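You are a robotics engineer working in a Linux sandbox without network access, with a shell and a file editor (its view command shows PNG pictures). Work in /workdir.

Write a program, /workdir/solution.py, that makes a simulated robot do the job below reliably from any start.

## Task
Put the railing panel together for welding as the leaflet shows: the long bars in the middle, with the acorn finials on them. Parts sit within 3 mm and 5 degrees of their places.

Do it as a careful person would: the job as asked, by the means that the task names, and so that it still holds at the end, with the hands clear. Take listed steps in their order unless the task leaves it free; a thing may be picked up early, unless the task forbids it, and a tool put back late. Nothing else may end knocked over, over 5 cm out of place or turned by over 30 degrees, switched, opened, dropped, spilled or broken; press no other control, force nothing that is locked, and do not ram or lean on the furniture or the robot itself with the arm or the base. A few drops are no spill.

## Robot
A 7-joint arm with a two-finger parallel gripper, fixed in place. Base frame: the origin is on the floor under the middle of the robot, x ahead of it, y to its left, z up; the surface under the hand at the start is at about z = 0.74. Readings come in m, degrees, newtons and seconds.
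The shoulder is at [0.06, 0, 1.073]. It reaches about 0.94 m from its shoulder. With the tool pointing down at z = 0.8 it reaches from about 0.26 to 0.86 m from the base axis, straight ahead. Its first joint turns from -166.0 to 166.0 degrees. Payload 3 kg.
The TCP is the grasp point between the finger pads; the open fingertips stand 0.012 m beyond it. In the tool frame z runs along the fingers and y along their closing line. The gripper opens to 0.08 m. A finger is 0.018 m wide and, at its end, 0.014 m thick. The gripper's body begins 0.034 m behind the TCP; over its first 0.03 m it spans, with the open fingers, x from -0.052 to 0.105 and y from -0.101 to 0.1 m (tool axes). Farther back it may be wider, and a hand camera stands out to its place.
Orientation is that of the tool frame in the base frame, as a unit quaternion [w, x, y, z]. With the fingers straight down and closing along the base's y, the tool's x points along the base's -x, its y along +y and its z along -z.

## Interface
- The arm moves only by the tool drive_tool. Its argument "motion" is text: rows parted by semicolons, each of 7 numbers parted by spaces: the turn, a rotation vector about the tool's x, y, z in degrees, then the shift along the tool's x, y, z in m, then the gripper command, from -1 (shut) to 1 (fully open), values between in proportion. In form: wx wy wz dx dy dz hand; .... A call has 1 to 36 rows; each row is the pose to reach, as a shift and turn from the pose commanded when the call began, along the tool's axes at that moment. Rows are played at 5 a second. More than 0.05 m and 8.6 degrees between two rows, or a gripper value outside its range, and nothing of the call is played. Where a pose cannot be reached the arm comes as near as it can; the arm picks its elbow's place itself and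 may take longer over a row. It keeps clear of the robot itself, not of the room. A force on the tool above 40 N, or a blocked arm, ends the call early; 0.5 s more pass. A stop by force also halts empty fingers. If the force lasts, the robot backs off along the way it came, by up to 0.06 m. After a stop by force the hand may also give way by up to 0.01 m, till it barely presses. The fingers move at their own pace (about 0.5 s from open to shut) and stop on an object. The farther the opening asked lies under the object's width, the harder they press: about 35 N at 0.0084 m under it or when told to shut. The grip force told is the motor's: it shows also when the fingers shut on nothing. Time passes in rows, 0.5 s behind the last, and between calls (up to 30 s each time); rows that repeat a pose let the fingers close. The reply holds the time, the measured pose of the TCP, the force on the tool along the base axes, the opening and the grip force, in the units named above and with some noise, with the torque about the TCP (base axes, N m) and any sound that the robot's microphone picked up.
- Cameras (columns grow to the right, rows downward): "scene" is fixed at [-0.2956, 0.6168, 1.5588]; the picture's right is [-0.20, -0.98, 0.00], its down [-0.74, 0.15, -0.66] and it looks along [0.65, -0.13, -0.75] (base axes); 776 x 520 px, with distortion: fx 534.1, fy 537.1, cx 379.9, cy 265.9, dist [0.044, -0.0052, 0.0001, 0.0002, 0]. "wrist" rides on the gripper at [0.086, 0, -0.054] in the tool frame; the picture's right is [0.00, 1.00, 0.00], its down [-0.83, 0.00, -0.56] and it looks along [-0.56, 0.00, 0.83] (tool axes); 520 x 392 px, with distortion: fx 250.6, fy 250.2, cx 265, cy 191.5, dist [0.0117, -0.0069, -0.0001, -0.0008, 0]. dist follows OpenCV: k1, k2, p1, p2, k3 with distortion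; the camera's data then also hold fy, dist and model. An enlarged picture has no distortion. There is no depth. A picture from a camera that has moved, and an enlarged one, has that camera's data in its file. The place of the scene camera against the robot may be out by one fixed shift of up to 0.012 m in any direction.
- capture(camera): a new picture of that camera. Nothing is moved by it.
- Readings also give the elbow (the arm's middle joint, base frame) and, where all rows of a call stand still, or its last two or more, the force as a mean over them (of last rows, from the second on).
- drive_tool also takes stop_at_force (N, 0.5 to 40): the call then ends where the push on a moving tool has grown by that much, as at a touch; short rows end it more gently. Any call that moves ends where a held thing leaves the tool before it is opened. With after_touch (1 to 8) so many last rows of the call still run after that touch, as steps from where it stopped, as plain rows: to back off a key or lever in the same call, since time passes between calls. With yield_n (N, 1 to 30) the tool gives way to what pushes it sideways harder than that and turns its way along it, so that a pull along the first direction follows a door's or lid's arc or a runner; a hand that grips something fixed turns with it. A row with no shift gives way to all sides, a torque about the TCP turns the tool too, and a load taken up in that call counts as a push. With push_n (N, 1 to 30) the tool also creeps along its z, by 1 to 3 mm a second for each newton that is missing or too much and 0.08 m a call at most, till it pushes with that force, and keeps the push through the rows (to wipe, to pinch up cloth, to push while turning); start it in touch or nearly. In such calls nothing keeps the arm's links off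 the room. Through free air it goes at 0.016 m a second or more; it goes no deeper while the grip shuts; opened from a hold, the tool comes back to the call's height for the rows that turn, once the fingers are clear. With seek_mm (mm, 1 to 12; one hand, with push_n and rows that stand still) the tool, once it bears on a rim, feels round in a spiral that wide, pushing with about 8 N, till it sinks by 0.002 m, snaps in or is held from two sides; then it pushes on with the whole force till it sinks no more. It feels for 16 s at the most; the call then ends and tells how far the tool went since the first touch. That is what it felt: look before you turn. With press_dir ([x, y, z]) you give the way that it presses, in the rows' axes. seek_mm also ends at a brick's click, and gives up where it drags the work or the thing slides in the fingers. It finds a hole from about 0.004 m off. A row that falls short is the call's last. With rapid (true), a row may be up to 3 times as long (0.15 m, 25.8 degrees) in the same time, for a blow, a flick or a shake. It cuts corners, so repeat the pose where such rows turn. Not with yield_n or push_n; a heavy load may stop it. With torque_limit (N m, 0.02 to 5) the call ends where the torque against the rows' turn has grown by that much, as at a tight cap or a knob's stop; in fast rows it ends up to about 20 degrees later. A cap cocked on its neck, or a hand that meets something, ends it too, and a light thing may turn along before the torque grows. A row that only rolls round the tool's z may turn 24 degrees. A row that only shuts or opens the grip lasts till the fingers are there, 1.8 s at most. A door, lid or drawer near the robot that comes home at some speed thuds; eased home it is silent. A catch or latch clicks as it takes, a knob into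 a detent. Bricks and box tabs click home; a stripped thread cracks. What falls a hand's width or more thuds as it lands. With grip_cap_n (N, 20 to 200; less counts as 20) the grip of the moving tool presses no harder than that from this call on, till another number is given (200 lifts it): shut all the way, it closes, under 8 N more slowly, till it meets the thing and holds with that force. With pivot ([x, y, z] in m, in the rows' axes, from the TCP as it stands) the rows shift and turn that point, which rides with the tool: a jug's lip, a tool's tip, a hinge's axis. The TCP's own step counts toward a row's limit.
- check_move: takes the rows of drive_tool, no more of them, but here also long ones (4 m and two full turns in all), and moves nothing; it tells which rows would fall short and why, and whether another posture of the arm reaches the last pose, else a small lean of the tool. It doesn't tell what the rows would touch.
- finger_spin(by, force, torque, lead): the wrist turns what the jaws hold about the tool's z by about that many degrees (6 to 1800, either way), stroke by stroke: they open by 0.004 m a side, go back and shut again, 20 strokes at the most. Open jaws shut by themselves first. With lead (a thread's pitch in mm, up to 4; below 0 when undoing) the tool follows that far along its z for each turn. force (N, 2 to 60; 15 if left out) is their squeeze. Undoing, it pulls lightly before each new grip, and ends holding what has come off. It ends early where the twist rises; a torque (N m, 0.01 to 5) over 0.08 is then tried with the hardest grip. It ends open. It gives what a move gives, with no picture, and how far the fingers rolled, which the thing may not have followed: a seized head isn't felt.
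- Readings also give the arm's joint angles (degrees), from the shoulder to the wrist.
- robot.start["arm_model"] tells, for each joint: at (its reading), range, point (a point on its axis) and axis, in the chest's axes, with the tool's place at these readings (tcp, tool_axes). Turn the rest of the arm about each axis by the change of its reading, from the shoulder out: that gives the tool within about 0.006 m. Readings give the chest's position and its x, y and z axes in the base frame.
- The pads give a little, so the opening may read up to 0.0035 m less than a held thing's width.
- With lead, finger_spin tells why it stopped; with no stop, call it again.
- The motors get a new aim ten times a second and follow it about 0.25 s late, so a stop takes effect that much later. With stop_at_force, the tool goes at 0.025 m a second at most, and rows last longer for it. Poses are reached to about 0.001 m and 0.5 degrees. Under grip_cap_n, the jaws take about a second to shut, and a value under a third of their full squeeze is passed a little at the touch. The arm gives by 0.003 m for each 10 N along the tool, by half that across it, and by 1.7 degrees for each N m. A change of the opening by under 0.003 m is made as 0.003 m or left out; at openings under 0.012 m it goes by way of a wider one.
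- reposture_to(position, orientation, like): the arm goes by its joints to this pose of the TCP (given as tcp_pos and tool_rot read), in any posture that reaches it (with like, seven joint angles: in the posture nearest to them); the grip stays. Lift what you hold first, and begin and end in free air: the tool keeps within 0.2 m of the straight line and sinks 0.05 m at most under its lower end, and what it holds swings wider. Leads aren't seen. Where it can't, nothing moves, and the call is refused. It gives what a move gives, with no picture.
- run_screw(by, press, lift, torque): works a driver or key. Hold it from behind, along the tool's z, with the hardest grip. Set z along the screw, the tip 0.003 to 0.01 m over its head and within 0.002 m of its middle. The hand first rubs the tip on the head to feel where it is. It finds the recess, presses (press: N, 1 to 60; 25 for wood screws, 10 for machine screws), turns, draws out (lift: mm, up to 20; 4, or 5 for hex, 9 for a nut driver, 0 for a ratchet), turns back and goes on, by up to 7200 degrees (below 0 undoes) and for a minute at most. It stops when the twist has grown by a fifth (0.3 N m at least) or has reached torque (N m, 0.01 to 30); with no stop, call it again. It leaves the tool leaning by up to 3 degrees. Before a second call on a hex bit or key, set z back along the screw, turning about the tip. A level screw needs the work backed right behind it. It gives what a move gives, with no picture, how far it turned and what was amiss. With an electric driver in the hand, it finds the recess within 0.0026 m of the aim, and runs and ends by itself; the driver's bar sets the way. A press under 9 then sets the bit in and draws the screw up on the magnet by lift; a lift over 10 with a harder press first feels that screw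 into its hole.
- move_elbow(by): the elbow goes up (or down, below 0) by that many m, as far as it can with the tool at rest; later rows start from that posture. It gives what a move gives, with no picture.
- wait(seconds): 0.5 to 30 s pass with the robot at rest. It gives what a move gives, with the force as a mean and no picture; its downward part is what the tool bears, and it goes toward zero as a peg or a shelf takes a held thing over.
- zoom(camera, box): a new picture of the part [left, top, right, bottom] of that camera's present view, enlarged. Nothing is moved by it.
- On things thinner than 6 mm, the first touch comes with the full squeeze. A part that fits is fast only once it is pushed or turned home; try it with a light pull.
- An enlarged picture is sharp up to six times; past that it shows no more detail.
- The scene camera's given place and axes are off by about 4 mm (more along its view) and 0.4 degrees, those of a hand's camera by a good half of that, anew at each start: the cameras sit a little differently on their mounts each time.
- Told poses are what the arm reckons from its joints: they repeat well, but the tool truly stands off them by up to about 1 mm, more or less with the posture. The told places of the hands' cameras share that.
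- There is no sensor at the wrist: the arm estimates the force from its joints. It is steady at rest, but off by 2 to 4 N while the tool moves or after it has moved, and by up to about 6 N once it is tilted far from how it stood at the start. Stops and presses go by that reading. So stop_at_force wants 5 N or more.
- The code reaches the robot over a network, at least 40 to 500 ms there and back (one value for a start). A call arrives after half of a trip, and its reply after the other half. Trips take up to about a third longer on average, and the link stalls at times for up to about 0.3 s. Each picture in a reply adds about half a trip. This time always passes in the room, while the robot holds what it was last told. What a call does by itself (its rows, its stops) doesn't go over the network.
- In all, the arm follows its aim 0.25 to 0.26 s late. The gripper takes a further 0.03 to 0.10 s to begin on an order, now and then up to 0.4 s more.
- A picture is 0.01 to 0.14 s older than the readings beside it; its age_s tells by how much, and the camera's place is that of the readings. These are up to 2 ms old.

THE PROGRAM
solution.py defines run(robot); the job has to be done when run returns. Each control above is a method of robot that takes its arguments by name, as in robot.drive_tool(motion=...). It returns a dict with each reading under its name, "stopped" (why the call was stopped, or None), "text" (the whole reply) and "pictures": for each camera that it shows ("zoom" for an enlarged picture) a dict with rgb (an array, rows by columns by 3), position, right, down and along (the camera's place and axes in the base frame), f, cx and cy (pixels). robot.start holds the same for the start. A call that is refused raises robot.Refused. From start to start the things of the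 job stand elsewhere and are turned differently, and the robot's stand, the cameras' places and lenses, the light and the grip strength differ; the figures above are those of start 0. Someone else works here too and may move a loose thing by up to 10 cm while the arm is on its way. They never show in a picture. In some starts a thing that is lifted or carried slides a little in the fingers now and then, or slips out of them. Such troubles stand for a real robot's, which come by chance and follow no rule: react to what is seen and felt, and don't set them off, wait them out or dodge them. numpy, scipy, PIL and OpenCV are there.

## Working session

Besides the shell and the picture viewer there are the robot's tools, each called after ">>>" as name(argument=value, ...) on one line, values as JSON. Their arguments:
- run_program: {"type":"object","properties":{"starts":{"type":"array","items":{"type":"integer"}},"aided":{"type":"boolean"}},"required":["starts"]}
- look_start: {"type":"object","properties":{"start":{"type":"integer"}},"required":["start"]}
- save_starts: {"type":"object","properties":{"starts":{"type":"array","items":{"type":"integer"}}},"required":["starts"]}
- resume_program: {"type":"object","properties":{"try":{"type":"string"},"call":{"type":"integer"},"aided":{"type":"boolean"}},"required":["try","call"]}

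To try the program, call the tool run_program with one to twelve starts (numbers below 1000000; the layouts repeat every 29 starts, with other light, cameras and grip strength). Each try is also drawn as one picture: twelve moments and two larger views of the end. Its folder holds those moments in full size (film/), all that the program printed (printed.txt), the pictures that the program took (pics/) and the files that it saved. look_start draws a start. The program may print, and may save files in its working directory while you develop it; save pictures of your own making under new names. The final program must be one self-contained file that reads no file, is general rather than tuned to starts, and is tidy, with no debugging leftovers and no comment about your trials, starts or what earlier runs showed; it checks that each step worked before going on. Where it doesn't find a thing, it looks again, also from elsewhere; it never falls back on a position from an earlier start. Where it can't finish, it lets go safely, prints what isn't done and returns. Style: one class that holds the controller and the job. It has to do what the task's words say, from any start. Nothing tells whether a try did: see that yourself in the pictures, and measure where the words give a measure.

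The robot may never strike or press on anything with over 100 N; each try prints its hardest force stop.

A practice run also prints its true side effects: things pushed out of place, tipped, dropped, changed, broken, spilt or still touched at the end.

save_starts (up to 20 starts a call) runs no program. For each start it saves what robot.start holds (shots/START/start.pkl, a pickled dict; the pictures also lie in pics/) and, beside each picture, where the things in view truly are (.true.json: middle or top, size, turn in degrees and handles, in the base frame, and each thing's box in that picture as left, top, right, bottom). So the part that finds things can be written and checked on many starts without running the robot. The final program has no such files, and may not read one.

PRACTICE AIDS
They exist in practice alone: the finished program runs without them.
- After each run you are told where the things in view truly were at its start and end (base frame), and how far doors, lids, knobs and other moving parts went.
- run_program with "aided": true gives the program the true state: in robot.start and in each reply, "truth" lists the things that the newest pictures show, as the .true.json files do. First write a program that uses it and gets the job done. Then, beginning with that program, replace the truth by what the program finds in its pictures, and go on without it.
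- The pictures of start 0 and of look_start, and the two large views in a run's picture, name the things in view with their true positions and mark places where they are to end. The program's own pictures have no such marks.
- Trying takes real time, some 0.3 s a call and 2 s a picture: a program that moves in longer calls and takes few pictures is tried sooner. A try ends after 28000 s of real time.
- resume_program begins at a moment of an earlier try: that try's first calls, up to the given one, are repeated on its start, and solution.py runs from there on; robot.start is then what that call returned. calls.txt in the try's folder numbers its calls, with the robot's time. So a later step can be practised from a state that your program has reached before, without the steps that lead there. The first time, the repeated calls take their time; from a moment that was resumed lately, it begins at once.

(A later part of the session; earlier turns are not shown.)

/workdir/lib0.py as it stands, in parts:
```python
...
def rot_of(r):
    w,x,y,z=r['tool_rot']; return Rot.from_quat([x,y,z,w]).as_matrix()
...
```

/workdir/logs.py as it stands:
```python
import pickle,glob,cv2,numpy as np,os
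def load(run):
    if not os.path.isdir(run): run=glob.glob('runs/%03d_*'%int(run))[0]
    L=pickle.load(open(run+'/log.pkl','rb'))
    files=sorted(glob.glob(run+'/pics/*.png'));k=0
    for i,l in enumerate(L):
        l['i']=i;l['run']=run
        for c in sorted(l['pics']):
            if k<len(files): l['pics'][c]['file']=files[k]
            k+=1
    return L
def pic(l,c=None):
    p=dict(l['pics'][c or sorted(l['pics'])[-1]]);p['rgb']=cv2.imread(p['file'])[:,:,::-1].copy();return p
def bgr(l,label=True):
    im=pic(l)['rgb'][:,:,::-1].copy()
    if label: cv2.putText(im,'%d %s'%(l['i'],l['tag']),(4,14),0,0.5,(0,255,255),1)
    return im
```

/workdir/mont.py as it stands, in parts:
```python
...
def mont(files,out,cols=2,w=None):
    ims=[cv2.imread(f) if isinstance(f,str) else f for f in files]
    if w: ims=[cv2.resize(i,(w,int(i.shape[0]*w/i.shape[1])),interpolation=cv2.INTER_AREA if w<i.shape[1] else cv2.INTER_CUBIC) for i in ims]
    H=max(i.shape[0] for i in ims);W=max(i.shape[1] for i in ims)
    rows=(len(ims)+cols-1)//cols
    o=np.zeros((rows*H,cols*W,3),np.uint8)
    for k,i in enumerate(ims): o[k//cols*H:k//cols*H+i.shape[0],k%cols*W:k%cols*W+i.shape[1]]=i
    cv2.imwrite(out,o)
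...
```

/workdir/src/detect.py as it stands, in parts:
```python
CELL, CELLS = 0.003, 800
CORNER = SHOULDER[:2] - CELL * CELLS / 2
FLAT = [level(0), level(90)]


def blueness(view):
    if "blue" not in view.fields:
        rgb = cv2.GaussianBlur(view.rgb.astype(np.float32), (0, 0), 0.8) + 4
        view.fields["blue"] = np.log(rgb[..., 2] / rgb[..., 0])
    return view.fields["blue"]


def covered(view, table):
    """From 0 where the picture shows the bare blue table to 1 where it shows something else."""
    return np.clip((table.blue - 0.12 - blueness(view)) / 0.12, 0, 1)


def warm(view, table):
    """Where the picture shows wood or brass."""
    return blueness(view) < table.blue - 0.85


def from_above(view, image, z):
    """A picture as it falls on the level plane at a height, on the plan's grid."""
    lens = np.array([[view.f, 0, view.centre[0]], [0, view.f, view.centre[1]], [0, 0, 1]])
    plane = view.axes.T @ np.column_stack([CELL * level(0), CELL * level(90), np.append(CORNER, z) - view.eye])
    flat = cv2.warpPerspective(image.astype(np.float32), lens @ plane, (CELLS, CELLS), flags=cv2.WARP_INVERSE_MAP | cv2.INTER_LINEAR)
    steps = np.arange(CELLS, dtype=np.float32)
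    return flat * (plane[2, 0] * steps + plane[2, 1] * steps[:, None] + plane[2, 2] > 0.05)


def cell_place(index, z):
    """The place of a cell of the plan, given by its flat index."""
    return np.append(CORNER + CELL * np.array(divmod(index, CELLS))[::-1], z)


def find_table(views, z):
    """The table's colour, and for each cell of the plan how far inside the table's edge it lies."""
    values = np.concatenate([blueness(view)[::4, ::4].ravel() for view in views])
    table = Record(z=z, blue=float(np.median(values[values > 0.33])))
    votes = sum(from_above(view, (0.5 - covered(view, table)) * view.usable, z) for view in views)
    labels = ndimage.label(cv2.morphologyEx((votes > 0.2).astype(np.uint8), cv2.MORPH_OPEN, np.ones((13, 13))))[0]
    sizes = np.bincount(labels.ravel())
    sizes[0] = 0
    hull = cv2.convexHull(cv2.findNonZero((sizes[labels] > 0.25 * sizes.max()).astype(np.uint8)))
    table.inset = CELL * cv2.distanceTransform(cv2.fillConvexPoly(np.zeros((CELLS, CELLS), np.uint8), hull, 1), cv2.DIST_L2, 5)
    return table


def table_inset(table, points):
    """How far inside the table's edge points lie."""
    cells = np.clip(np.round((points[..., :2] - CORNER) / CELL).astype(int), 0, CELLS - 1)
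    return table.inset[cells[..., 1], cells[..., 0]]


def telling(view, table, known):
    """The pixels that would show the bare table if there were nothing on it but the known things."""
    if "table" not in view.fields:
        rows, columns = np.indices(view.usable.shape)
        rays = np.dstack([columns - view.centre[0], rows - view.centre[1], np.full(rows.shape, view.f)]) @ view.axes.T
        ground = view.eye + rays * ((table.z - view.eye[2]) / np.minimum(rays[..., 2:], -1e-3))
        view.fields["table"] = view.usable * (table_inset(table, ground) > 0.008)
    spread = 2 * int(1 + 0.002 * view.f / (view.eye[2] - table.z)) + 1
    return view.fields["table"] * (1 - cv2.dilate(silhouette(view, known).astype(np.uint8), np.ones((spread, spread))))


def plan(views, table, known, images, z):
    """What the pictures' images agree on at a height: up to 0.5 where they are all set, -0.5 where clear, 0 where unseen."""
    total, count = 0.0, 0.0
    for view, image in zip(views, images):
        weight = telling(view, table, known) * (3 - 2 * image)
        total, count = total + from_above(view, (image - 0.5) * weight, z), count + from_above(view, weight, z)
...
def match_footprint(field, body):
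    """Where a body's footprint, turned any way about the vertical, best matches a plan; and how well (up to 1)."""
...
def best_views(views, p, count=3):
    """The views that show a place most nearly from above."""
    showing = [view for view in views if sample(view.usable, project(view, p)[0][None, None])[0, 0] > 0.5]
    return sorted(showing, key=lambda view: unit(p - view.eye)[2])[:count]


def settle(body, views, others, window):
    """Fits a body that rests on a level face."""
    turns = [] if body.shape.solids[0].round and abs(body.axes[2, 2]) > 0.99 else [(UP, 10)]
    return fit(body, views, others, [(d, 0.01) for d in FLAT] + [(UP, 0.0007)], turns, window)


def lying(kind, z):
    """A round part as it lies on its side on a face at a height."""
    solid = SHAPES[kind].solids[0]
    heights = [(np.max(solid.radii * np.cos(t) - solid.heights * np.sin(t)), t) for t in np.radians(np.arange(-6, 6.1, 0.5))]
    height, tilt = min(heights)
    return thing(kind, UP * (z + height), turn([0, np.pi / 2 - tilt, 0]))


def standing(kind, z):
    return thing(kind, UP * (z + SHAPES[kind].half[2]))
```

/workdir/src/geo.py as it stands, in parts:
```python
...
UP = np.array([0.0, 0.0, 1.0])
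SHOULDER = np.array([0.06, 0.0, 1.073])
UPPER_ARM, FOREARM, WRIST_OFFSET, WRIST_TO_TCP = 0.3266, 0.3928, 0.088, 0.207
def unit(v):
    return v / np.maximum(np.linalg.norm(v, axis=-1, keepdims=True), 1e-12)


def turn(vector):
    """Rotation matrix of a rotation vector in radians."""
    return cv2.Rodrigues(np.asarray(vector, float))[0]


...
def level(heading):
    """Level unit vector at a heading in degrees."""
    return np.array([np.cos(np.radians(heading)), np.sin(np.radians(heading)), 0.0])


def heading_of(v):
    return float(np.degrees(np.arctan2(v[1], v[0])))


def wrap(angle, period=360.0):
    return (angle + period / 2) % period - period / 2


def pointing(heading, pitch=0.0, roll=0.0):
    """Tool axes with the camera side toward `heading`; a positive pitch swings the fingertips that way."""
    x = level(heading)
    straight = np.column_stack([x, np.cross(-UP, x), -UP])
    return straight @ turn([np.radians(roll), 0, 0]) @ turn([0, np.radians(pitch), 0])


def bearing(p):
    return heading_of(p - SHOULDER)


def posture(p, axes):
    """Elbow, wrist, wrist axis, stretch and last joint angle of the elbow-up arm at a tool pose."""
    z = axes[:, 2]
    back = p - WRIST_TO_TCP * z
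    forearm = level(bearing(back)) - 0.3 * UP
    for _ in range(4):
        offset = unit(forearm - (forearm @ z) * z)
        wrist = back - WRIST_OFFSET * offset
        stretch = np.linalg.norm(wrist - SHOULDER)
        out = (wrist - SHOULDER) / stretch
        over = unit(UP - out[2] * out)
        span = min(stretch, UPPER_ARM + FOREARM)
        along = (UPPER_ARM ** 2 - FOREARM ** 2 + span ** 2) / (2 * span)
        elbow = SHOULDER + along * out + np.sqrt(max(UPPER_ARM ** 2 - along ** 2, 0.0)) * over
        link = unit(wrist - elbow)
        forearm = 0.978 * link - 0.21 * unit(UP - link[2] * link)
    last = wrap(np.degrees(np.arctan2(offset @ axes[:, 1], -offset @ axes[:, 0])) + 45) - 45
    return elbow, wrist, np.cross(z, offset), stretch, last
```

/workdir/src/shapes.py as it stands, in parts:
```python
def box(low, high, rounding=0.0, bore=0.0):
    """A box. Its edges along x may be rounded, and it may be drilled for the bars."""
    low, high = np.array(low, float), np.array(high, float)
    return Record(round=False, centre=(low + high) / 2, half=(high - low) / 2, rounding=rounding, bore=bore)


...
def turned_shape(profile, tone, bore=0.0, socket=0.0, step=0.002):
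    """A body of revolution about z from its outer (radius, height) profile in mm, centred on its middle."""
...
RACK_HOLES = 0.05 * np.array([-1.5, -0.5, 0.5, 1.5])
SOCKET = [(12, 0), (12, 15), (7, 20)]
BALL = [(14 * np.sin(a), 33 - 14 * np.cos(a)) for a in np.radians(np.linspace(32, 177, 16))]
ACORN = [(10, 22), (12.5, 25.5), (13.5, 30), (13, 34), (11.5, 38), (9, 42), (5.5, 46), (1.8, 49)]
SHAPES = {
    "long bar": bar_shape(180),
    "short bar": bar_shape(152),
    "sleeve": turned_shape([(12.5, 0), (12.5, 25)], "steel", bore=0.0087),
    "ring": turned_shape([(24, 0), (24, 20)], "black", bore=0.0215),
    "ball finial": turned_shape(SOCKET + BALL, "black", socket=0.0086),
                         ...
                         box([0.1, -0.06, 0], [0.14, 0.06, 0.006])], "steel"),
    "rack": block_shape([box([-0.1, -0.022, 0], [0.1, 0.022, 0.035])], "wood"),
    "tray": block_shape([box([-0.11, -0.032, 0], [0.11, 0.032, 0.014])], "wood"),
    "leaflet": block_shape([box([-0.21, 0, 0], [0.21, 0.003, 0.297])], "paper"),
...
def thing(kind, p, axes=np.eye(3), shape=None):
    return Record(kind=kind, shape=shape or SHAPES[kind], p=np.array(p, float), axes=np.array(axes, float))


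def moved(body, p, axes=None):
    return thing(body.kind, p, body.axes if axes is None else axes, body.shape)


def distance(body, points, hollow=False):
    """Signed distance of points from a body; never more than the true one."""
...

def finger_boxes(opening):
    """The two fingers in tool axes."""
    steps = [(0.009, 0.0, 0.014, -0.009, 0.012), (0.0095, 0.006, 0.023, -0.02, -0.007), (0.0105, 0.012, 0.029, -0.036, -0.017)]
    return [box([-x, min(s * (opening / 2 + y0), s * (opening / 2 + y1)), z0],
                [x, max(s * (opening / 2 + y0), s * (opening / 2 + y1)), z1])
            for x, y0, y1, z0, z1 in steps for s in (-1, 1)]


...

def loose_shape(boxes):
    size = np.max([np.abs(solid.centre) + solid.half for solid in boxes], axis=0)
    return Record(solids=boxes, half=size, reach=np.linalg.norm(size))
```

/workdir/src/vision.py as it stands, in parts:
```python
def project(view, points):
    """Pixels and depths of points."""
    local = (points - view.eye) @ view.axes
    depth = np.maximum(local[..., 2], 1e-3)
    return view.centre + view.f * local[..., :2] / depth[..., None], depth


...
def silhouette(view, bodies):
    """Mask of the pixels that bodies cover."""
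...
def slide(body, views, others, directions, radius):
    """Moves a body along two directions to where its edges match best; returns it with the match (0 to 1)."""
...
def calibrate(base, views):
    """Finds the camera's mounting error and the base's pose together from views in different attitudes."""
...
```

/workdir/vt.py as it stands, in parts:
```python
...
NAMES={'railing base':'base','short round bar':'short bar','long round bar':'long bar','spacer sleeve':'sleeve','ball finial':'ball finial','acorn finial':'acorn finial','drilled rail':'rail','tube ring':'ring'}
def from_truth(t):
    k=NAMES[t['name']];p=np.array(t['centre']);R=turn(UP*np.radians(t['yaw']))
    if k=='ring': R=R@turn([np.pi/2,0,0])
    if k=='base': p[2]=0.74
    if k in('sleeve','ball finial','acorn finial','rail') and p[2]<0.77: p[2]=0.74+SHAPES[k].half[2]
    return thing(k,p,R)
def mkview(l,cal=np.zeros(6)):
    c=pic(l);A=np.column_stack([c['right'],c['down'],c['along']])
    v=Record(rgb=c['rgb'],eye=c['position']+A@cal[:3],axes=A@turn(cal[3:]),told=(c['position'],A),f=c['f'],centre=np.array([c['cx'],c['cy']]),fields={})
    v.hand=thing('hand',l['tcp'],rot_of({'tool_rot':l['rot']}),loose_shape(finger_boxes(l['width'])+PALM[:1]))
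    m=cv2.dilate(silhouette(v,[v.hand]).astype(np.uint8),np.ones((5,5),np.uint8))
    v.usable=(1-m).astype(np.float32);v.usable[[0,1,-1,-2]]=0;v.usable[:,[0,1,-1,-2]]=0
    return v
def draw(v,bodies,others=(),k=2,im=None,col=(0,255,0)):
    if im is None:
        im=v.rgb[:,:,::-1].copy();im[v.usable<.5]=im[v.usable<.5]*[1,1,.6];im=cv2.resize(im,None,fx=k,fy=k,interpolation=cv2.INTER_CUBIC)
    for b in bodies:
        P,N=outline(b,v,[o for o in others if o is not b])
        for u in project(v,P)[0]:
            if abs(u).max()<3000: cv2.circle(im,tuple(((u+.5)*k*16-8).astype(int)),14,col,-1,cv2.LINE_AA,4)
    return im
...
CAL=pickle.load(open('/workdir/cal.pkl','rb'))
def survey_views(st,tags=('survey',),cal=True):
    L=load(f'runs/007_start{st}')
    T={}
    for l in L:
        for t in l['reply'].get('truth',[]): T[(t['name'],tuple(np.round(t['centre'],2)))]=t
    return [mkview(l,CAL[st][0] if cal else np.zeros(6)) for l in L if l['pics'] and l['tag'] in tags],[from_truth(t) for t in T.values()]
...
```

View /workdir/v/a.png

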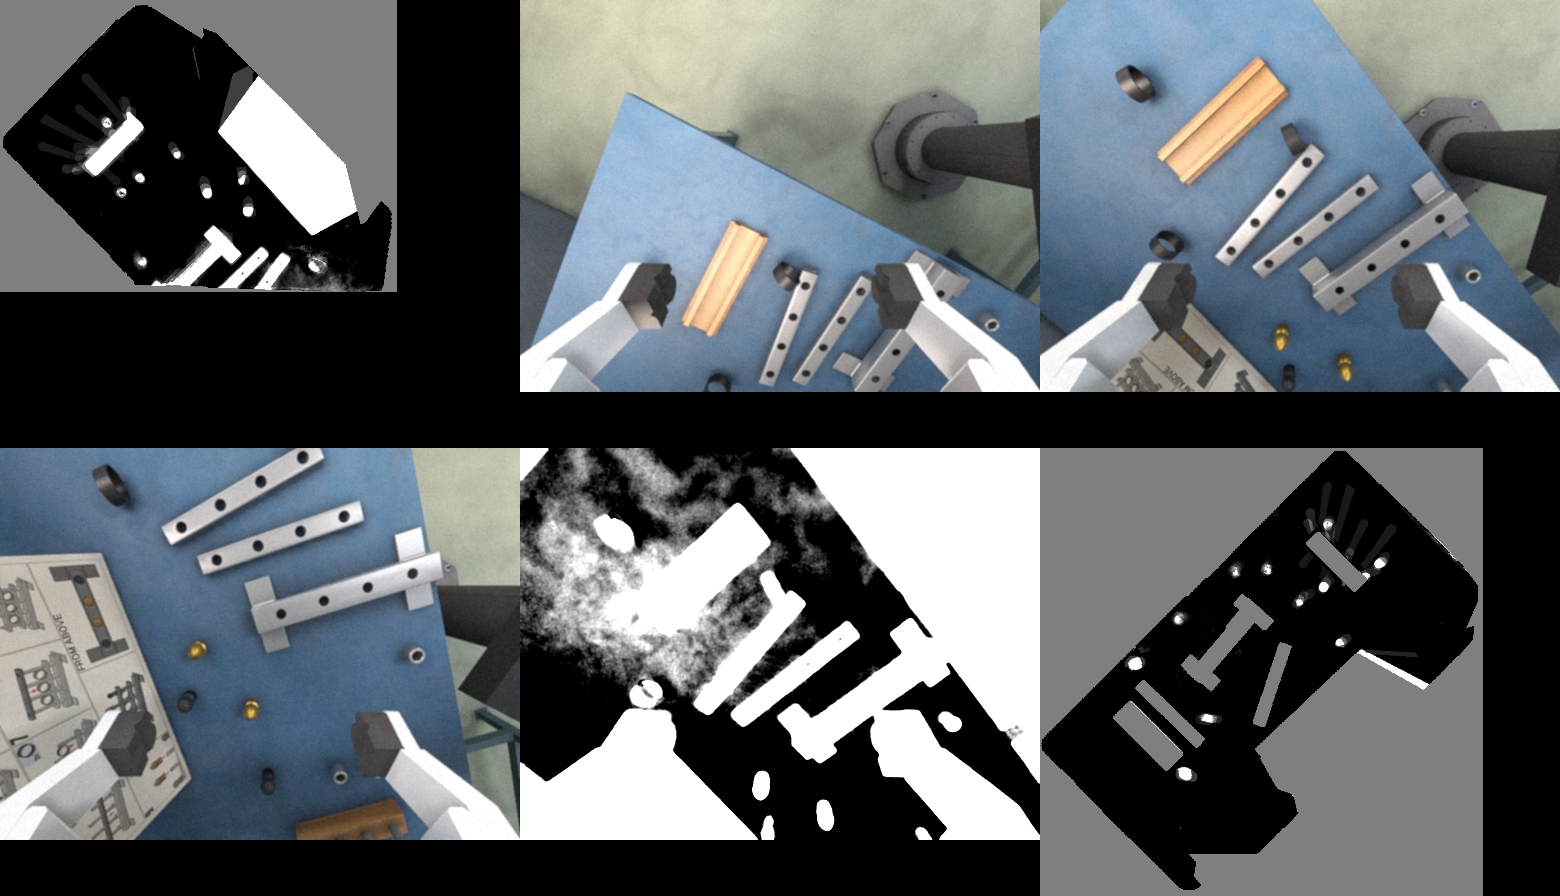

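```bash
cd /workdir && python - <<'E'
s=open('/workdir/src/shapes.py').read()
s=s.replace('box([-0.1, -0.022, 0], [0.1, 0.022, 0.035])','box([-0.1, -0.023, 0], [0.1, 0.023, 0.03])').replace('[0.11, 0.032, 0.014]','[0.11, 0.032, 0.015]')
open('/workdir/src/shapes.py','w').write(s)
s=open('/workdir/src/detect.py').read()
i=s.index('def covered');j=s.index('def from_above')
s=s[:i]+'''def covered(view, table):
    """From 0 where the picture is as blue as the bare table around to 1 where it shows something else."""
    if "covered" not in view.fields:
        blue = blueness(view) - table.white
        coarse = blue[::4, ::4]
        weight = np.clip((coarse - 0.2) / 0.15, 0, 1) ** 2
        usual = (cv2.GaussianBlur(coarse * weight, (0, 0), 8) + 0.025) / (cv2.GaussianBlur(weight, (0, 0), 8) + 0.05)
        view.fields["covered"] = np.clip((0.78 - blue / cv2.resize(usual, blue.shape[::-1])) / 0.22, 0, 1)
    return view.fields["covered"]


def warm(view, table):
    """1 where the picture shows wood or brass."""
    return (blueness(view) < table.white - 0.3).astype(np.float32)


'''+s[j:]
s=s.replace('''    """The table's colour, and for each cell of the plan how far inside the table's edge it lies."""
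    values = np.concatenate([blueness(view)[::4, ::4].ravel() for view in views])
    table = Record(z=z, blue=float(np.median(values[values > 0.33])))
''','''    """The light's colour on the white fingers, and for each cell of the plan how far inside the table's edge it lies."""
    fingers = [blueness(view)[(view.usable == 0) & (view.rgb.min(axis=2) > 100) & (view.rgb.max(axis=2) < 250)] for view in views]
    table = Record(z=z, white=float(np.median(np.concatenate(fingers))))
''')
s=s.replace('''    table.inset = CELL * cv2.distanceTransform(cv2.fillConvexPoly(np.zeros((CELLS, CELLS), np.uint8), hull, 1), cv2.DIST_L2, 5)
    return table
''','''    table.inset = CELL * cv2.distanceTransform(cv2.fillConvexPoly(np.zeros((CELLS, CELLS), np.uint8), hull, 1), cv2.DIST_L2, 5)
    return table


def find_leaflet(views, table):
    """Finds the leaning leaflet by its lower edge, and strikes the ground that it stands on from the table."""
    front = thing("front", UP * table.z, shape=loose_shape([box([-0.21, -0.03, 0], [0.21, 0.03, 0.1])]))
    field = plan(views, table, (), [covered(view, table) for view in views], table.z + 0.002)
    bare = cv2.morphologyEx((field < 0).astype(np.uint8), cv2.MORPH_OPEN, np.ones((5, 5)))
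    field[CELL * cv2.distanceTransform(1 - bare, cv2.DIST_L2, 5) > 0.065] = 0
    front, match = match_footprint(field, front)
    if match < 0.45:
        return []
    axes = front.axes if front.axes[:, 1] @ (front.p - SHOULDER) > 0 else front.axes @ turn(UP * np.pi)
    leaflet = thing("leaflet", front.p - 0.03 * axes[:, 1], axes @ turn([-LEAFLET_LEAN, 0, 0]))
    leaflet = slide(leaflet, views, (), FLAT, 0.03)[0]
    for window in (0.012, 0.004):
        leaflet = fit(leaflet, views, (), [(d, 0.02) for d in FLAT], [(UP, 5)], window)[0]
    rows, columns = CELL * np.indices((CELLS, CELLS))
    offsets = np.dstack([columns, rows]) + CORNER - leaflet.p[:2]
    along, behind = offsets @ leaflet.axes[:2, 0], offsets @ unit(leaflet.axes[:2, 2])
    table.inset = np.minimum(table.inset, np.maximum(np.maximum(np.abs(along) - 0.21, -behind), 0)).astype(np.float32)
    for view in views:
        view.fields.pop("table")
    return [leaflet]
''')
s=s.replace('FLAT = [level(0), level(90)]\n','FLAT = [level(0), level(90)]\nLEAFLET_LEAN = np.radians(27)\n')
s+='''

def find_block(body, views, table, known, tone):
    """Finds a long thing of a tone that rests on the table as `body` does; a list of it, or an empty one."""
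    images = [warm(view, table) if tone == "wood" else covered(view, table) * (1 - warm(view, table)) for view in views]
    body, match = match_footprint(plan(views, table, known, images, table.z + 0.01), body)
    if match < 0.5:
        return []
    near = best_views(views, body.p)
    body, share = settle(slide(body, near, known, FLAT, 0.012)[0], near, known, 0.006)
    return [body] if share > 0.4 and match + share > 1.15 else []


def filled(body, views, table, others):
    """The shares of a body's picture that are not bare table, and that are warm in colour."""
    masks = [silhouette(view, [body]) * view.usable * ~silhouette(view, others) for view in views]
    area = max(sum(mask.sum() for mask in masks), 1)
    return [float(sum((mask * image(view, table)).sum() for view, mask in zip(views, masks)) / area) for image in (covered, warm)]


def bars_in(rack, views, table, known):
    """The bars that stand in a rack."""
    found = []
    for x in RACK_HOLES:
        foot = rack.p + x * rack.axes[:, 0]
        near = best_views(views, foot + 0.15 * UP)
        guesses = [thing(kind, foot + (0.004 + SHAPES[kind].half[2]) * UP) for kind in ("long bar", "short bar")]
        bar, match = max((slide(guess, near, known + found, FLAT, 0.006) for guess in guesses), key=lambda pair: pair[1])
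        if match > 0.4 and filled(bar, near, table, known)[0] > 0.6:
            found.append(bar)
    return found


def neighbours(p, bodies, radius):
    return [body for body in bodies if np.linalg.norm(body.p - p) < radius + body.shape.reach]


def identify(seed, views, table, known, kinds):
    """The small part, standing or lying, that best explains the pictures near a place; and its merit."""
    others = neighbours(seed, known, 0.15)
    brass = filled(thing("sleeve", seed), views, table, others)[1] > 0.2
    kinds = [kind for kind in kinds if (SHAPES[kind].tone == "brass") == brass]
    ground = np.append(seed[:2], 0)

    def tried(body, heading, radius):
        body = moved(body, body.p + ground, turn(UP * np.radians(heading)) @ body.axes)
        return slide(body, views[:2], others, FLAT, radius)

    guesses = [tried(standing(kind, table.z), 0, 0.014) for kind in kinds]
    if max((match for _, match in guesses), default=1) < 0.7:
        for kind in kinds:
            headings = np.arange(0, 360 if "finial" in kind else 180, 15)
            guesses += sorted((tried(lying(kind, table.z), h, 0.014) for h in headings), key=lambda pair: -pair[1])[:2]
    best = (None, 0.0)
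    for body, _ in sorted(guesses, key=lambda pair: -pair[1])[:4]:
        body, share = settle(body, views, others, 0.003)
        merit = (share + slide(body, views, others, FLAT, 0.0005)[1]) / 2 * min(filled(body, views, table, others)[0] / 0.75, 1)
        if merit > best[1]:
            best = (body, merit)
    return best


def strange_places(views, table, known):
    """Places where something stands on the table that no known thing explains, the clearest first."""
    field = plan(views, table, known, [covered(view, table) for view in views], table.z + 0.015)
    field = cv2.GaussianBlur(np.maximum(field, 0) * 2, (0, 0), 0.007 / CELL)
    peaks = np.flatnonzero((field > 0.2) & (field == cv2.dilate(field, np.ones((9, 9)))))
    return [cell_place(index, table.z + 0.015) for index in peaks[np.argsort(-field.ravel()[peaks])]]
'''
open('/workdir/src/detect.py','w').write(s)
E
cat > t4.py <<'E'
exec(open('vt.py').read())
import sys
for st in map(int,sys.argv[1:]):
    V,T=survey_views(st,('survey','rack'));t0=time.time()
    table=find_table(V,.74);known=find_leaflet(V,table)
    for body,tone in ((thing('base',UP*.74),'steel'),(thing('tray',UP*.74),'wood'),(thing('rack',UP*.74),'wood')): known+=find_block(body,V,table,known,tone)
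    known+=bars_in(known[-1],V,table,known)
    for body in (standing('rail',.74),standing('rail',.74),lying('long bar',.74)): known+=find_block(body,V,table,known,'steel')
    print(st,[(b.kind[:5],round(min([np.linalg.norm(t.p-b.p)*1e3 for t in T if t.kind==b.kind],default=0),1)) for b in known],round(time.time()-t0,1))
    o=[]
    for p in strange_places(V,table,known):
        if any(distance(b,p)<.008 for b in known): continue
        b,m=identify(p,best_views(V,p),table,known,('sleeve','ring','ball finial','acorn finial'))
        if b is None: o.append(('none',p.round(2)));continue
        t=min(T,key=lambda t:np.linalg.norm(t.p-b.p));e=np.linalg.norm(t.p-b.p)*1e3
        o.append('%s%s %.2f %.0f%s'%(b.kind[:4],'' if b.axes[2,2]>.9 else '_',m,e,'' if t.kind==b.kind or e>30 else ' WRONG'))
        if m>.4: known.append(b)
    print('   ',o,round(time.time()-t0,1))
E
python t4.py 0 1 3 6 > /tmp/a.txt & python t4.py 7 9 10 13; wait; cat /tmp/a.txt
```

```text
7 [('leafl', 0), ('base', np.float64(0.7)), ('tray', 0), ('rack', 0), ('short', np.float64(1.2)), ('long ', np.float64(1.1)), ('short', np.float64(1.4)), ('long ', np.float64(1.1)), ('rail', np.float64(0.5)), ('rail', np.float64(0.3))] 6.4
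    ['ring_ 0.75 238', 'acor 0.59 1', 'acor 0.56 1', 'ring_ 0.58 1', 'slee 0.76 0', 'ball 0.76 1', 'ball 0.73 1', 'slee 0.77 1', 'slee 0.83 1', 'ring_ 0.75 178', 'slee 0.57 5', 'acor_ 0.14 109', 'slee_ 0.31 195', 'slee_ 0.23 238', 'ring_ 0.18 159', 'slee_ 0.24 276'] 19.0
9 [('leafl', 0), ('base', np.float64(1.9)), ('tray', 0), ('rack', 0), ('short', np.float64(1.2)), ('long ', np.float64(1.1)), ('short', np.float64(1.2)), ('long ', np.float64(1.7)), ('rail', np.float64(1.1)), ('rail', np.float64(1.7))] 5.3
    ['acor 0.58 1', 'acor 0.67 2', 'ring_ 0.80 116', 'ring_ 0.82 124', 'slee_ 0.50 20 WRONG', 'ring_ 0.80 2', 'slee 0.85 2', 'ball 0.78 1', 'ball 0.60 2', 'slee 0.78 2', 'slee 0.74 1', 'slee 0.69 1'] 15.4
10 [('leafl', 0), ('base', np.float64(1.2)), ('tray', 0), ('rack', 0), ('short', np.float64(0.9)), ('long ', np.float64(1.0)), ('short', np.float64(1.3)), ('long ', np.float64(0.9)), ('rail', np.float64(1.1)), ('rail', np.float64(1.6))] 6.2
    ['ring_ 0.73 63', 'ring_ 0.80 1', 'acor 0.60 1', 'acor 0.55 1', 'ball 0.82 1', 'ball 0.83 2', 'slee 0.84 1', 'slee 0.73 1', 'slee 0.79 1', 'slee 0.81 1', 'ring_ 0.80 135'] 14.8
13 [('leafl', 0), ('base', np.float64(1.1)), ('tray', 0), ('rack', 0), ('long ', np.float64(1.3)), ('short', np.float64(1.0)), ('long ', np.float64(0.5)), ('short', np.float64(1.6)), ('rail', np.float64(1.2)), ('rail', np.float64(1.3))] 7.4
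    ['ring_ 0.80 1', 'ring_ 0.77 179', 'acor 0.62 1', 'acor 0.69 1', 'ring_ 0.78 110', 'ball 0.78 1', 'slee 0.82 1', 'ball 0.77 1', 'slee 0.78 1', 'slee 0.79 1', 'slee 0.64 0'] 16.6
0 [('leafl', 0), ('base', np.float64(0.1)), ('tray', 0), ('rack', 0), ('short', np.float64(1.1)), ('long ', np.float64(1.3)), ('short', np.float64(1.4)), ('long ', np.float64(1.0)), ('rail', np.float64(0.7)), ('rail', np.float64(0.7))] 6.0
    ['acor 0.54 0', 'slee 0.77 2', 'slee_ 0.59 13 WRONG', 'ring_ 0.72 165', 'slee 0.82 0', 'ring_ 0.78 180', 'ball 0.76 1', 'ball 0.76 1', 'acor 0.38 5', 'slee 0.83 1', 'slee 0.77 0', 'ring_ 0.27 241', 'ball_ 0.21 255', 'ball_ 0.26 215'] 13.4
1 [('leafl', 0), ('base', np.float64(0.7)), ('tray', 0), ('rack', 0), ('short', np.float64(0.7)), ('long ', np.float64(1.2)), ('short', np.float64(0.6)), ('long ', np.float64(0.8)), ('rail', np.float64(1.4)), ('rail', np.float64(1.3))] 5.9
    ['acor 0.59 1', 'acor 0.62 1', 'ring_ 0.70 139', 'slee 0.75 1', 'ring_ 0.69 94', 'ball 0.79 1', 'slee 0.80 1', 'ball 0.66 1', 'ring_ 0.69 1', 'slee 0.76 1', 'slee 0.73 1'] 15.3
3 [('leafl', 0), ('base', np.float64(1.2)), ('tray', 0), ('rack', 0), ('short', np.float64(0.8)), ('long ', np.float64(1.0)), ('short', np.float64(0.7)), ('long ', np.float64(0.9)), ('rail', np.float64(1.2)), ('rail', np.float64(1.3))] 6.1
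    ['ring_ 0.83 184', 'ring_ 0.77 1', 'acor 0.60 1', 'acor 0.61 0', 'ball 0.61 1', 'ring_ 0.72 143', 'slee 0.81 0', 'slee 0.77 0', 'ball 0.78 1', 'slee 0.78 1', 'slee 0.78 1', 'slee_ 0.37 65', 'ball_ 0.30 271', 'ball_ 0.29 97', 'ring_ 0.27 275'] 18.4
6 [('leafl', 0), ('base', np.float64(2.3)), ('tray', 0), ('rack', 0), ('short', np.float64(1.4)), ('long ', np.float64(1.4)), ('short', np.float64(2.1)), ('long ', np.float64(1.4)), ('rail', np.float64(1.5)), ('rail', np.float64(1.9))] 6.3
    ['acor 0.57 2', 'slee 0.74 3', 'acor 0.53 1', 'ball 0.75 2', 'ring_ 0.72 1', 'ring_ 0.75 187', 'ball 0.77 2', 'slee 0.74 2', 'slee 0.81 2', 'ring_ 0.81 157', 'slee 0.76 2', 'ball_ 0.28 233'] 17.3
```

```bash
cd /workdir && cat > t6.py <<'E'
exec(open('vt.py').read())
L=load(4)
b=[from_truth(t) for t in L[0]['reply']['truth'] if 'base' in t['name']][0]
m=np.zeros(6)
V=[mkview(l) for l in L[3:14] if l['pics']]+[mkview(L[24])]
m,b,sh=calibrate(b,V);print(m*1e3,sh);CAL[14]=(m,b.p,b.axes);pickle.dump(CAL,open('cal.pkl','wb'))
ims=[]
for i,kind in ((187,'ball finial'),(213,'acorn finial'),(75,'sleeve'),(17,'long bar'),(143,'ring'),(219,'acorn finial')):
    v=mkview(L[i],m)
    T=[t for t in L[i]['reply']['truth'] if NAMES[t['name']]==kind]
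    if not T: print('none',i);continue
    t=from_truth(min(T,key=lambda t:np.hypot(*(np.array(t['centre'])-L[i]['tcp'])[:2])))
    t2,sh=fit(t,[v],(),[(d,.003) for d in FLAT]+[(UP,.0003)],window=.003);print(kind,(t2.p-t.p)*1e3,sh)
    im=draw(v,[t2]);ims.append(im[:,200:840])
mont(ims,'v/a.png',3)
E
python t6.py
```

```text
[ 1.68  1.58 -1.41 -5.3  -1.12  1.53] 0.8461683934892891
ball finial [-0.05 -0.28 -0.22] 0.8187401181175595
acorn finial [-0.44 -0.36 -0.08] 0.6501860566191621
sleeve [-0.22 -0.4  -0.24] 0.8003142696098994
long bar [-0.49 -0.17 -0.05] 0.8022857049498895
ring [-0.55  0.37 -0.02] 0.8976728916168213
acorn finial [-0.33 -0.5  -0.13] 0.5151260268520301
```

View /workdir/v/a.png

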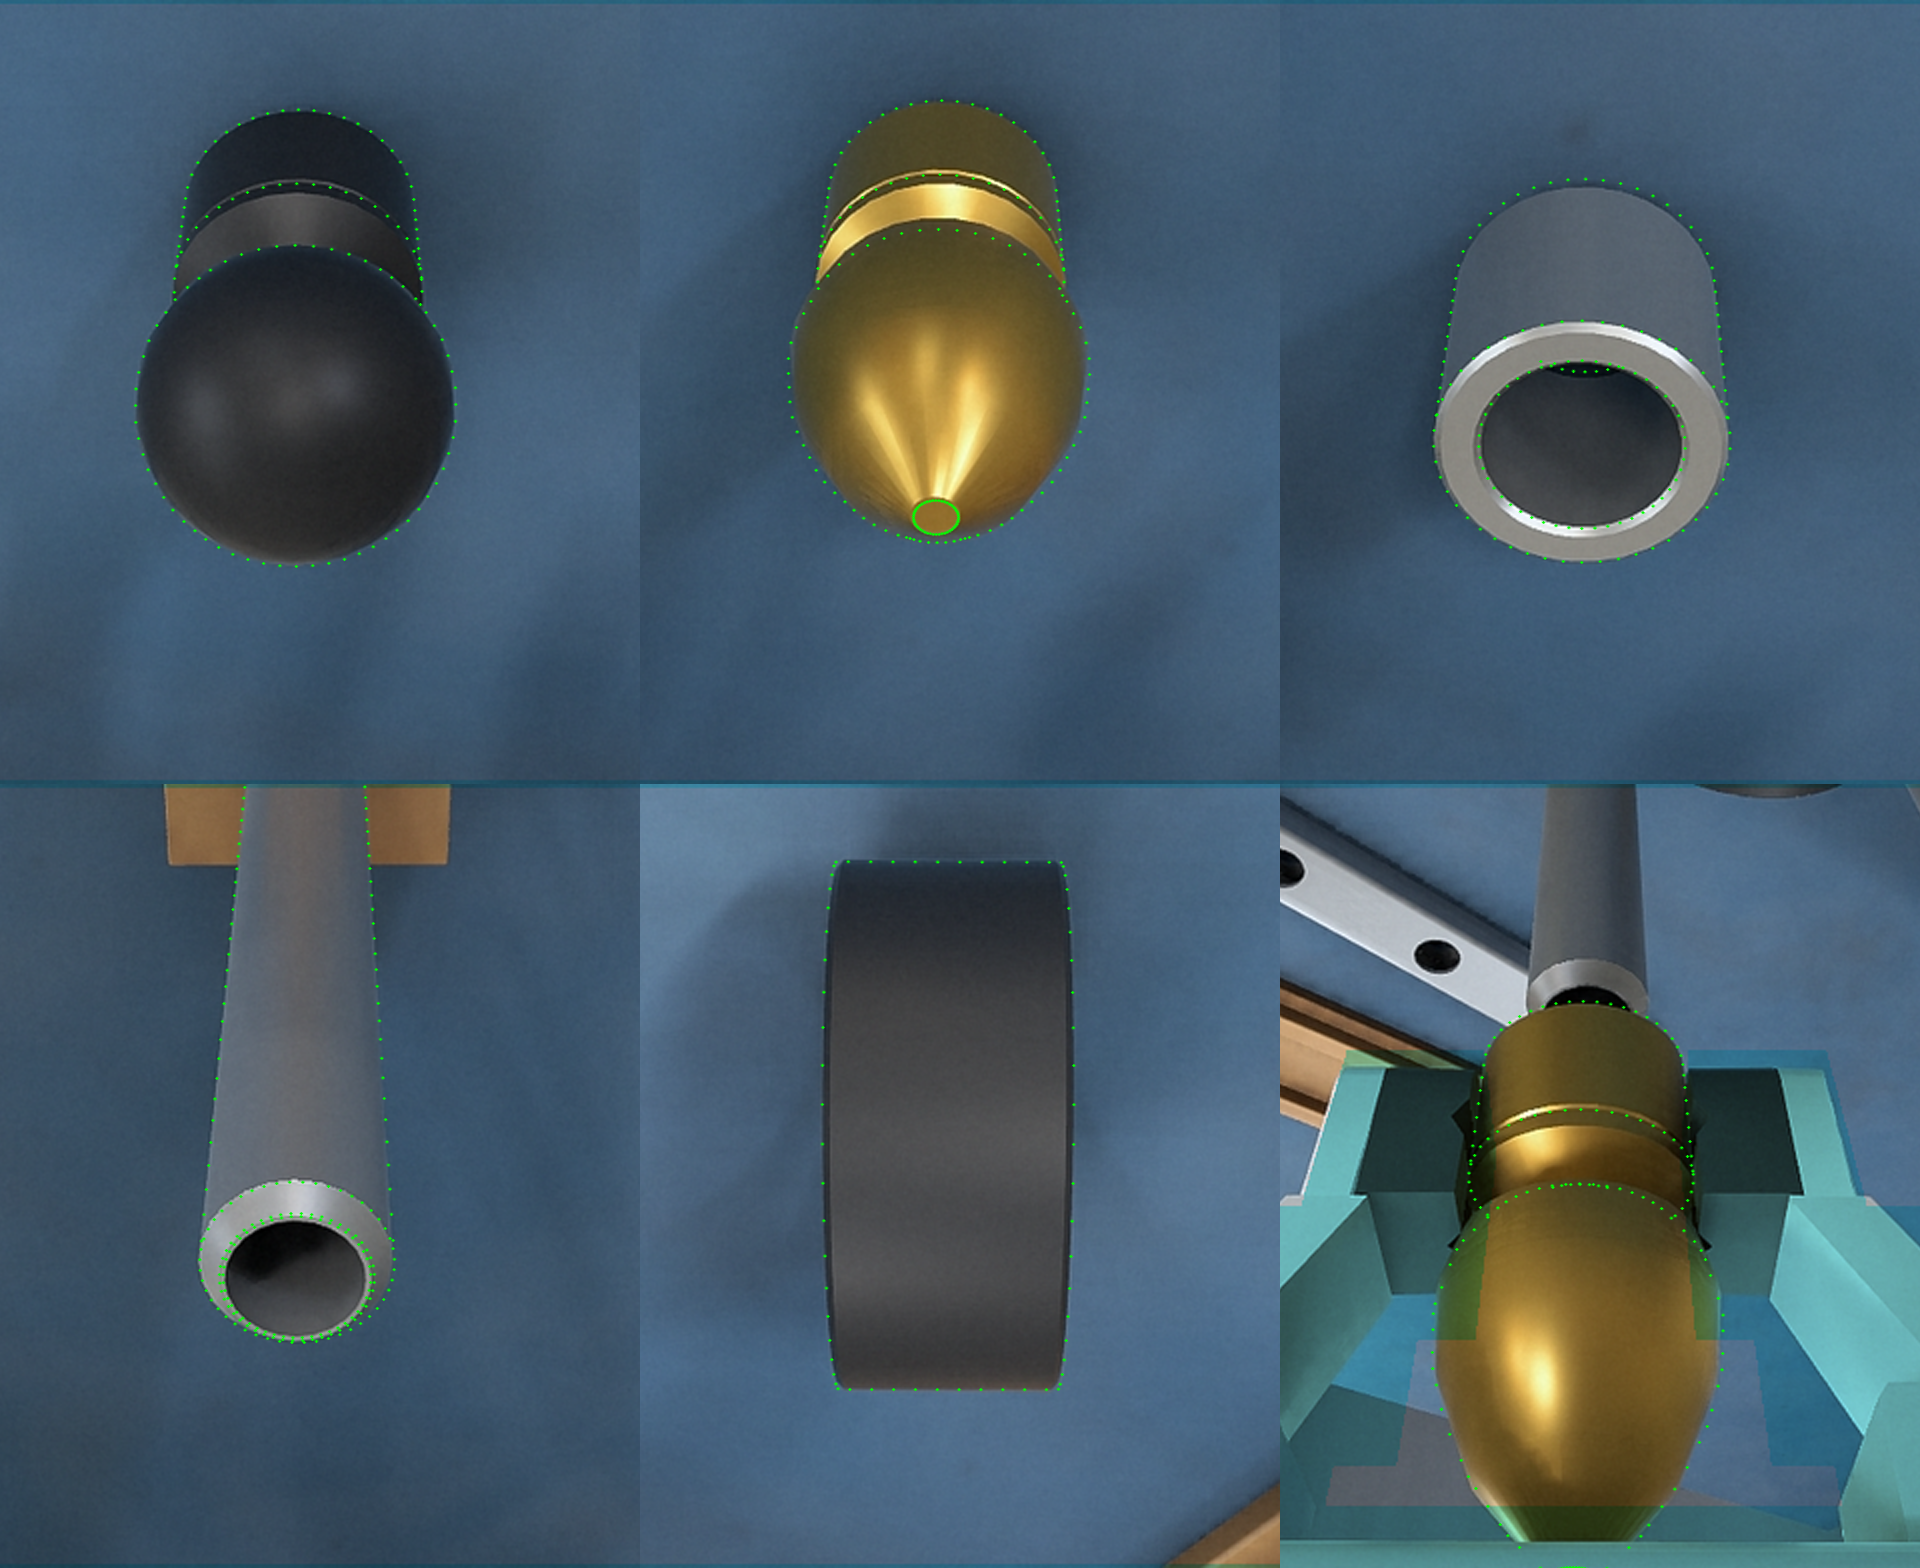

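```bash
cd /workdir && python - <<'E'
s=open('/workdir/src/shapes.py').read()
i=s.index('def finger_boxes');j=s.index('def loose_shape')
s=s[:i]+s[j:]
s=s.replace('''"sleeve": turned_shape([(12.5, 0), (12.5, 25)], "steel", bore=0.0087)''','''"sleeve": turned_shape([(11.7, 0), (12.5, 0.8), (12.5, 24.2), (11.7, 25)], "steel", bore=0.0086)''')
s=s.replace('SOCKET = [(12, 0), (12, 15), (7, 20)]','SOCKET = [(12, 0), (12, 16.5), (7, 21)]')
s=s.replace('ACORN = [(10, 22), (12.5, 25.5), (13.5, 30), (13, 34), (11.5, 38), (9, 42), (5.5, 46), (1.8, 49)]','ACORN = [(11, 22.5), (13, 25), (13.5, 28.5), (12.9, 33), (11.2, 38), (8.7, 42), (5.2, 46), (1.9, 49)]')
open('/workdir/src/shapes.py','w').write(s)
s=open('/workdir/src/geo.py').read()
i=s.index('def posture')
s=s[:i]+'''def attitude(axes):
    """Heading, pitch and roll of tool axes, as `pointing` takes them."""
    heading, roll = heading_of(axes[:, 1]) + 90, -np.degrees(np.arcsin(axes[2, 1]))
    x, _, z = pointing(heading, 0, roll).T
    return np.array([heading, np.degrees(np.arctan2(axes[:, 2] @ x, axes[:, 2] @ z)), roll])


def posture(p, axes):
    """How the arm stands, with its elbow up, at a tool pose."""
    z = axes[:, 2]
    back = p - WRIST_TO_TCP * z
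    forearm = level(bearing(back)) - 0.3 * UP
    for _ in range(4):
        offset = unit(forearm - (forearm @ z) * z)
        wrist = back - WRIST_OFFSET * offset
        stretch = np.linalg.norm(wrist - SHOULDER)
        out = (wrist - SHOULDER) / stretch
        over = unit(UP - out[2] * out)
        span = min(stretch, UPPER_ARM + FOREARM)
        along = (UPPER_ARM ** 2 - FOREARM ** 2 + span ** 2) / (2 * span)
        elbow = SHOULDER + along * out + np.sqrt(max(UPPER_ARM ** 2 - along ** 2, 0.0)) * over
        link = unit(wrist - elbow)
        forearm = 0.978 * link - 0.21 * unit(UP - link[2] * link)
    left = unit(np.cross(forearm, z) * np.sign(forearm @ offset))
    return Record(elbow=elbow, wrist=wrist, stretch=stretch, forearm=forearm, offset=offset, left=left,
                  twist=np.degrees(np.arccos(left @ level(bearing(wrist) + 90))), bend=np.degrees(np.arccos(forearm @ z)),
                  spin=wrap(np.degrees(np.arctan2(offset @ axes[:, 1], -offset @ axes[:, 0])) + 45))
'''
open('/workdir/src/geo.py','w').write(s)
E
cat > src/body.py <<'E'


def spans(*rows):
    """Boxes as (box, low or high, axis) in m, from rows of x, y and z ranges in mm."""
    return np.array(rows, float).reshape(-1, 3, 2).transpose(0, 2, 1) / 1000


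FINGER = spans((-9, 9, 0, 14, -9, 12), (-9.5, 9.5, 6, 23, -20, -7), (-10.5, 10.5, 12, 29, -36, -17))
PALM = spans((-20, 20, -101, 101, -52, -34), (-24, 24, -102, 102, -75, -52), (-32, 32, -104, 104, -125, -75),
             (-52, -28, -17, 17, -86, -44.5), (68, 105, -15, 15, -80, -47), (80, 98, -15, 15, -47, -38),
             (30, 75, -6, 6, -110, -72), (-85, 45, -40, 40, -160, -105))
WRIST = spans((-50, 135, -50, 56, -82, 52))
LOWER_ARM = spans((-55, 55, 30, 130, -170, 52), (-58, 58, -58, 100, -400, -170))
CORNERS = np.array(list(itertools.product((0, 1), repeat=3)))


def finger_boxes(narrowest, widest, margin=0.0):
    """The room, in tool axes, that the fingers take between two openings, with a margin on all but their inner faces."""
    right = FINGER + [[-margin, narrowest / 2, -margin], [margin, widest / 2 + margin, min(margin, 0.004)]]
    left = right.copy()
    left[:, :, 1] = -right[:, ::-1, 1]
    return np.vstack([left, right])


def grown(boxes, margin):
    return boxes + [[-margin], [margin]]


def arm_frames(p, axes, margin):
    """The wrist and the forearm as (origin, axes, boxes)."""
    arm = posture(p, axes)
    return [(arm.wrist, np.column_stack([arm.offset, arm.left, axes[:, 2]]), grown(WRIST, margin)),
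            (arm.wrist, np.column_stack([np.cross(arm.left, arm.forearm), arm.left, arm.forearm]), grown(LOWER_ARM, margin))]


def headroom(frames, points):
    """How far boxes, given as (origin, axes, boxes), can sink till they meet one of the points; below 0 if they must rise."""
    room = np.inf
    for origin, axes, boxes in frames:
        corners = origin + boxes[:, CORNERS, range(3)].reshape(-1, 3) @ axes.T
        under = points[((points > corners.min(axis=0)) & (points < corners.max(axis=0)))[:, :2].all(axis=1)]
        rise = np.where(np.abs(axes[2]) < 1e-9, 1e-9, axes[2])
        reaches = (boxes[None] - ((under - origin) @ axes)[:, None, None]) / rise
        enter, leave = reaches.min(axis=2).max(axis=2), reaches.max(axis=2).min(axis=2)
        room = min(room, enter[enter <= leave].min(initial=np.inf))
    return room


def lowest(p, axes, boxes):
    return p[2] + (boxes[:, CORNERS, range(3)] @ axes[2]).min()
E
cat > t7.py <<'E'
exec(open('vt.py').read());exec(open('src/body.py').read())
ims=[]
for st in (0,3,5,9):
    s=pickle.load(open(f'shots/{st}/start.pkl','rb'));c=s['pictures']['scene']
    K=np.array([[c['f'],0,c['cx']],[0,c.get('fy',c['f']),c['cy']],[0,0,1]]);A=np.column_stack([c['right'],c['down'],c['along']])
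    im=cv2.resize(cv2.undistort(c['rgb'][:,:,::-1].copy(),K,np.array(c['dist'])),None,fx=2,fy=2,interpolation=cv2.INTER_CUBIC)
    v=Record(eye=np.array(c['position']),axes=A,f=c['f']*2,centre=np.array([c['cx'],c['cy']])*2+.5)
    p=np.array(s['tcp_pos']);R=rot_of(s);a=posture(p,R);print(a.bend,a.twist,a.spin,s['joint angles'],attitude(pointing(30,20,10)))
    for col,(o,ax,B) in zip(((0,255,0),(0,0,255),(255,0,255)),[(p,R,np.vstack([PALM,finger_boxes(.08,.08)]))]+arm_frames(p,R,0)):
        for b in B:
            u=project(v,o+b[CORNERS,range(3)]@ax.T)[0].astype(int)
            cv2.polylines(im,[cv2.convexHull(u)],True,col,1)
    u=project(v,p+UP*.15)[0].astype(int);ims.append(im[max(0,u[1]-330):u[1]+300,max(0,u[0]-400):u[0]+400])
mont(ims,'v/a.png',2)
E
python t7.py
```

```text
56.997953850211566 8.537736462515939e-07 88.46179510059414 [43.4, -17.3, 0.0, 140.3, 0.0, 57.0, 43.4] [30. 20. 10.]
54.25956439558544 0.0 42.528599374918116 [2.0, -7.0, -4.3, 132.7, -0.7, 54.3, -1.9] [30. 20. 10.]
58.04950839846451 0.019011191435120558 126.89656151378415 [80.1, -2.1, 1.8, 124.0, 0.1, 58.1, 81.8] [30. 20. 10.]
52.66346069388969 0.0 19.44633059998384 [-12.8, -28.0, -13.0, 154.6, -7.6, 53.0, -19.6] [30. 20. 10.]
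```

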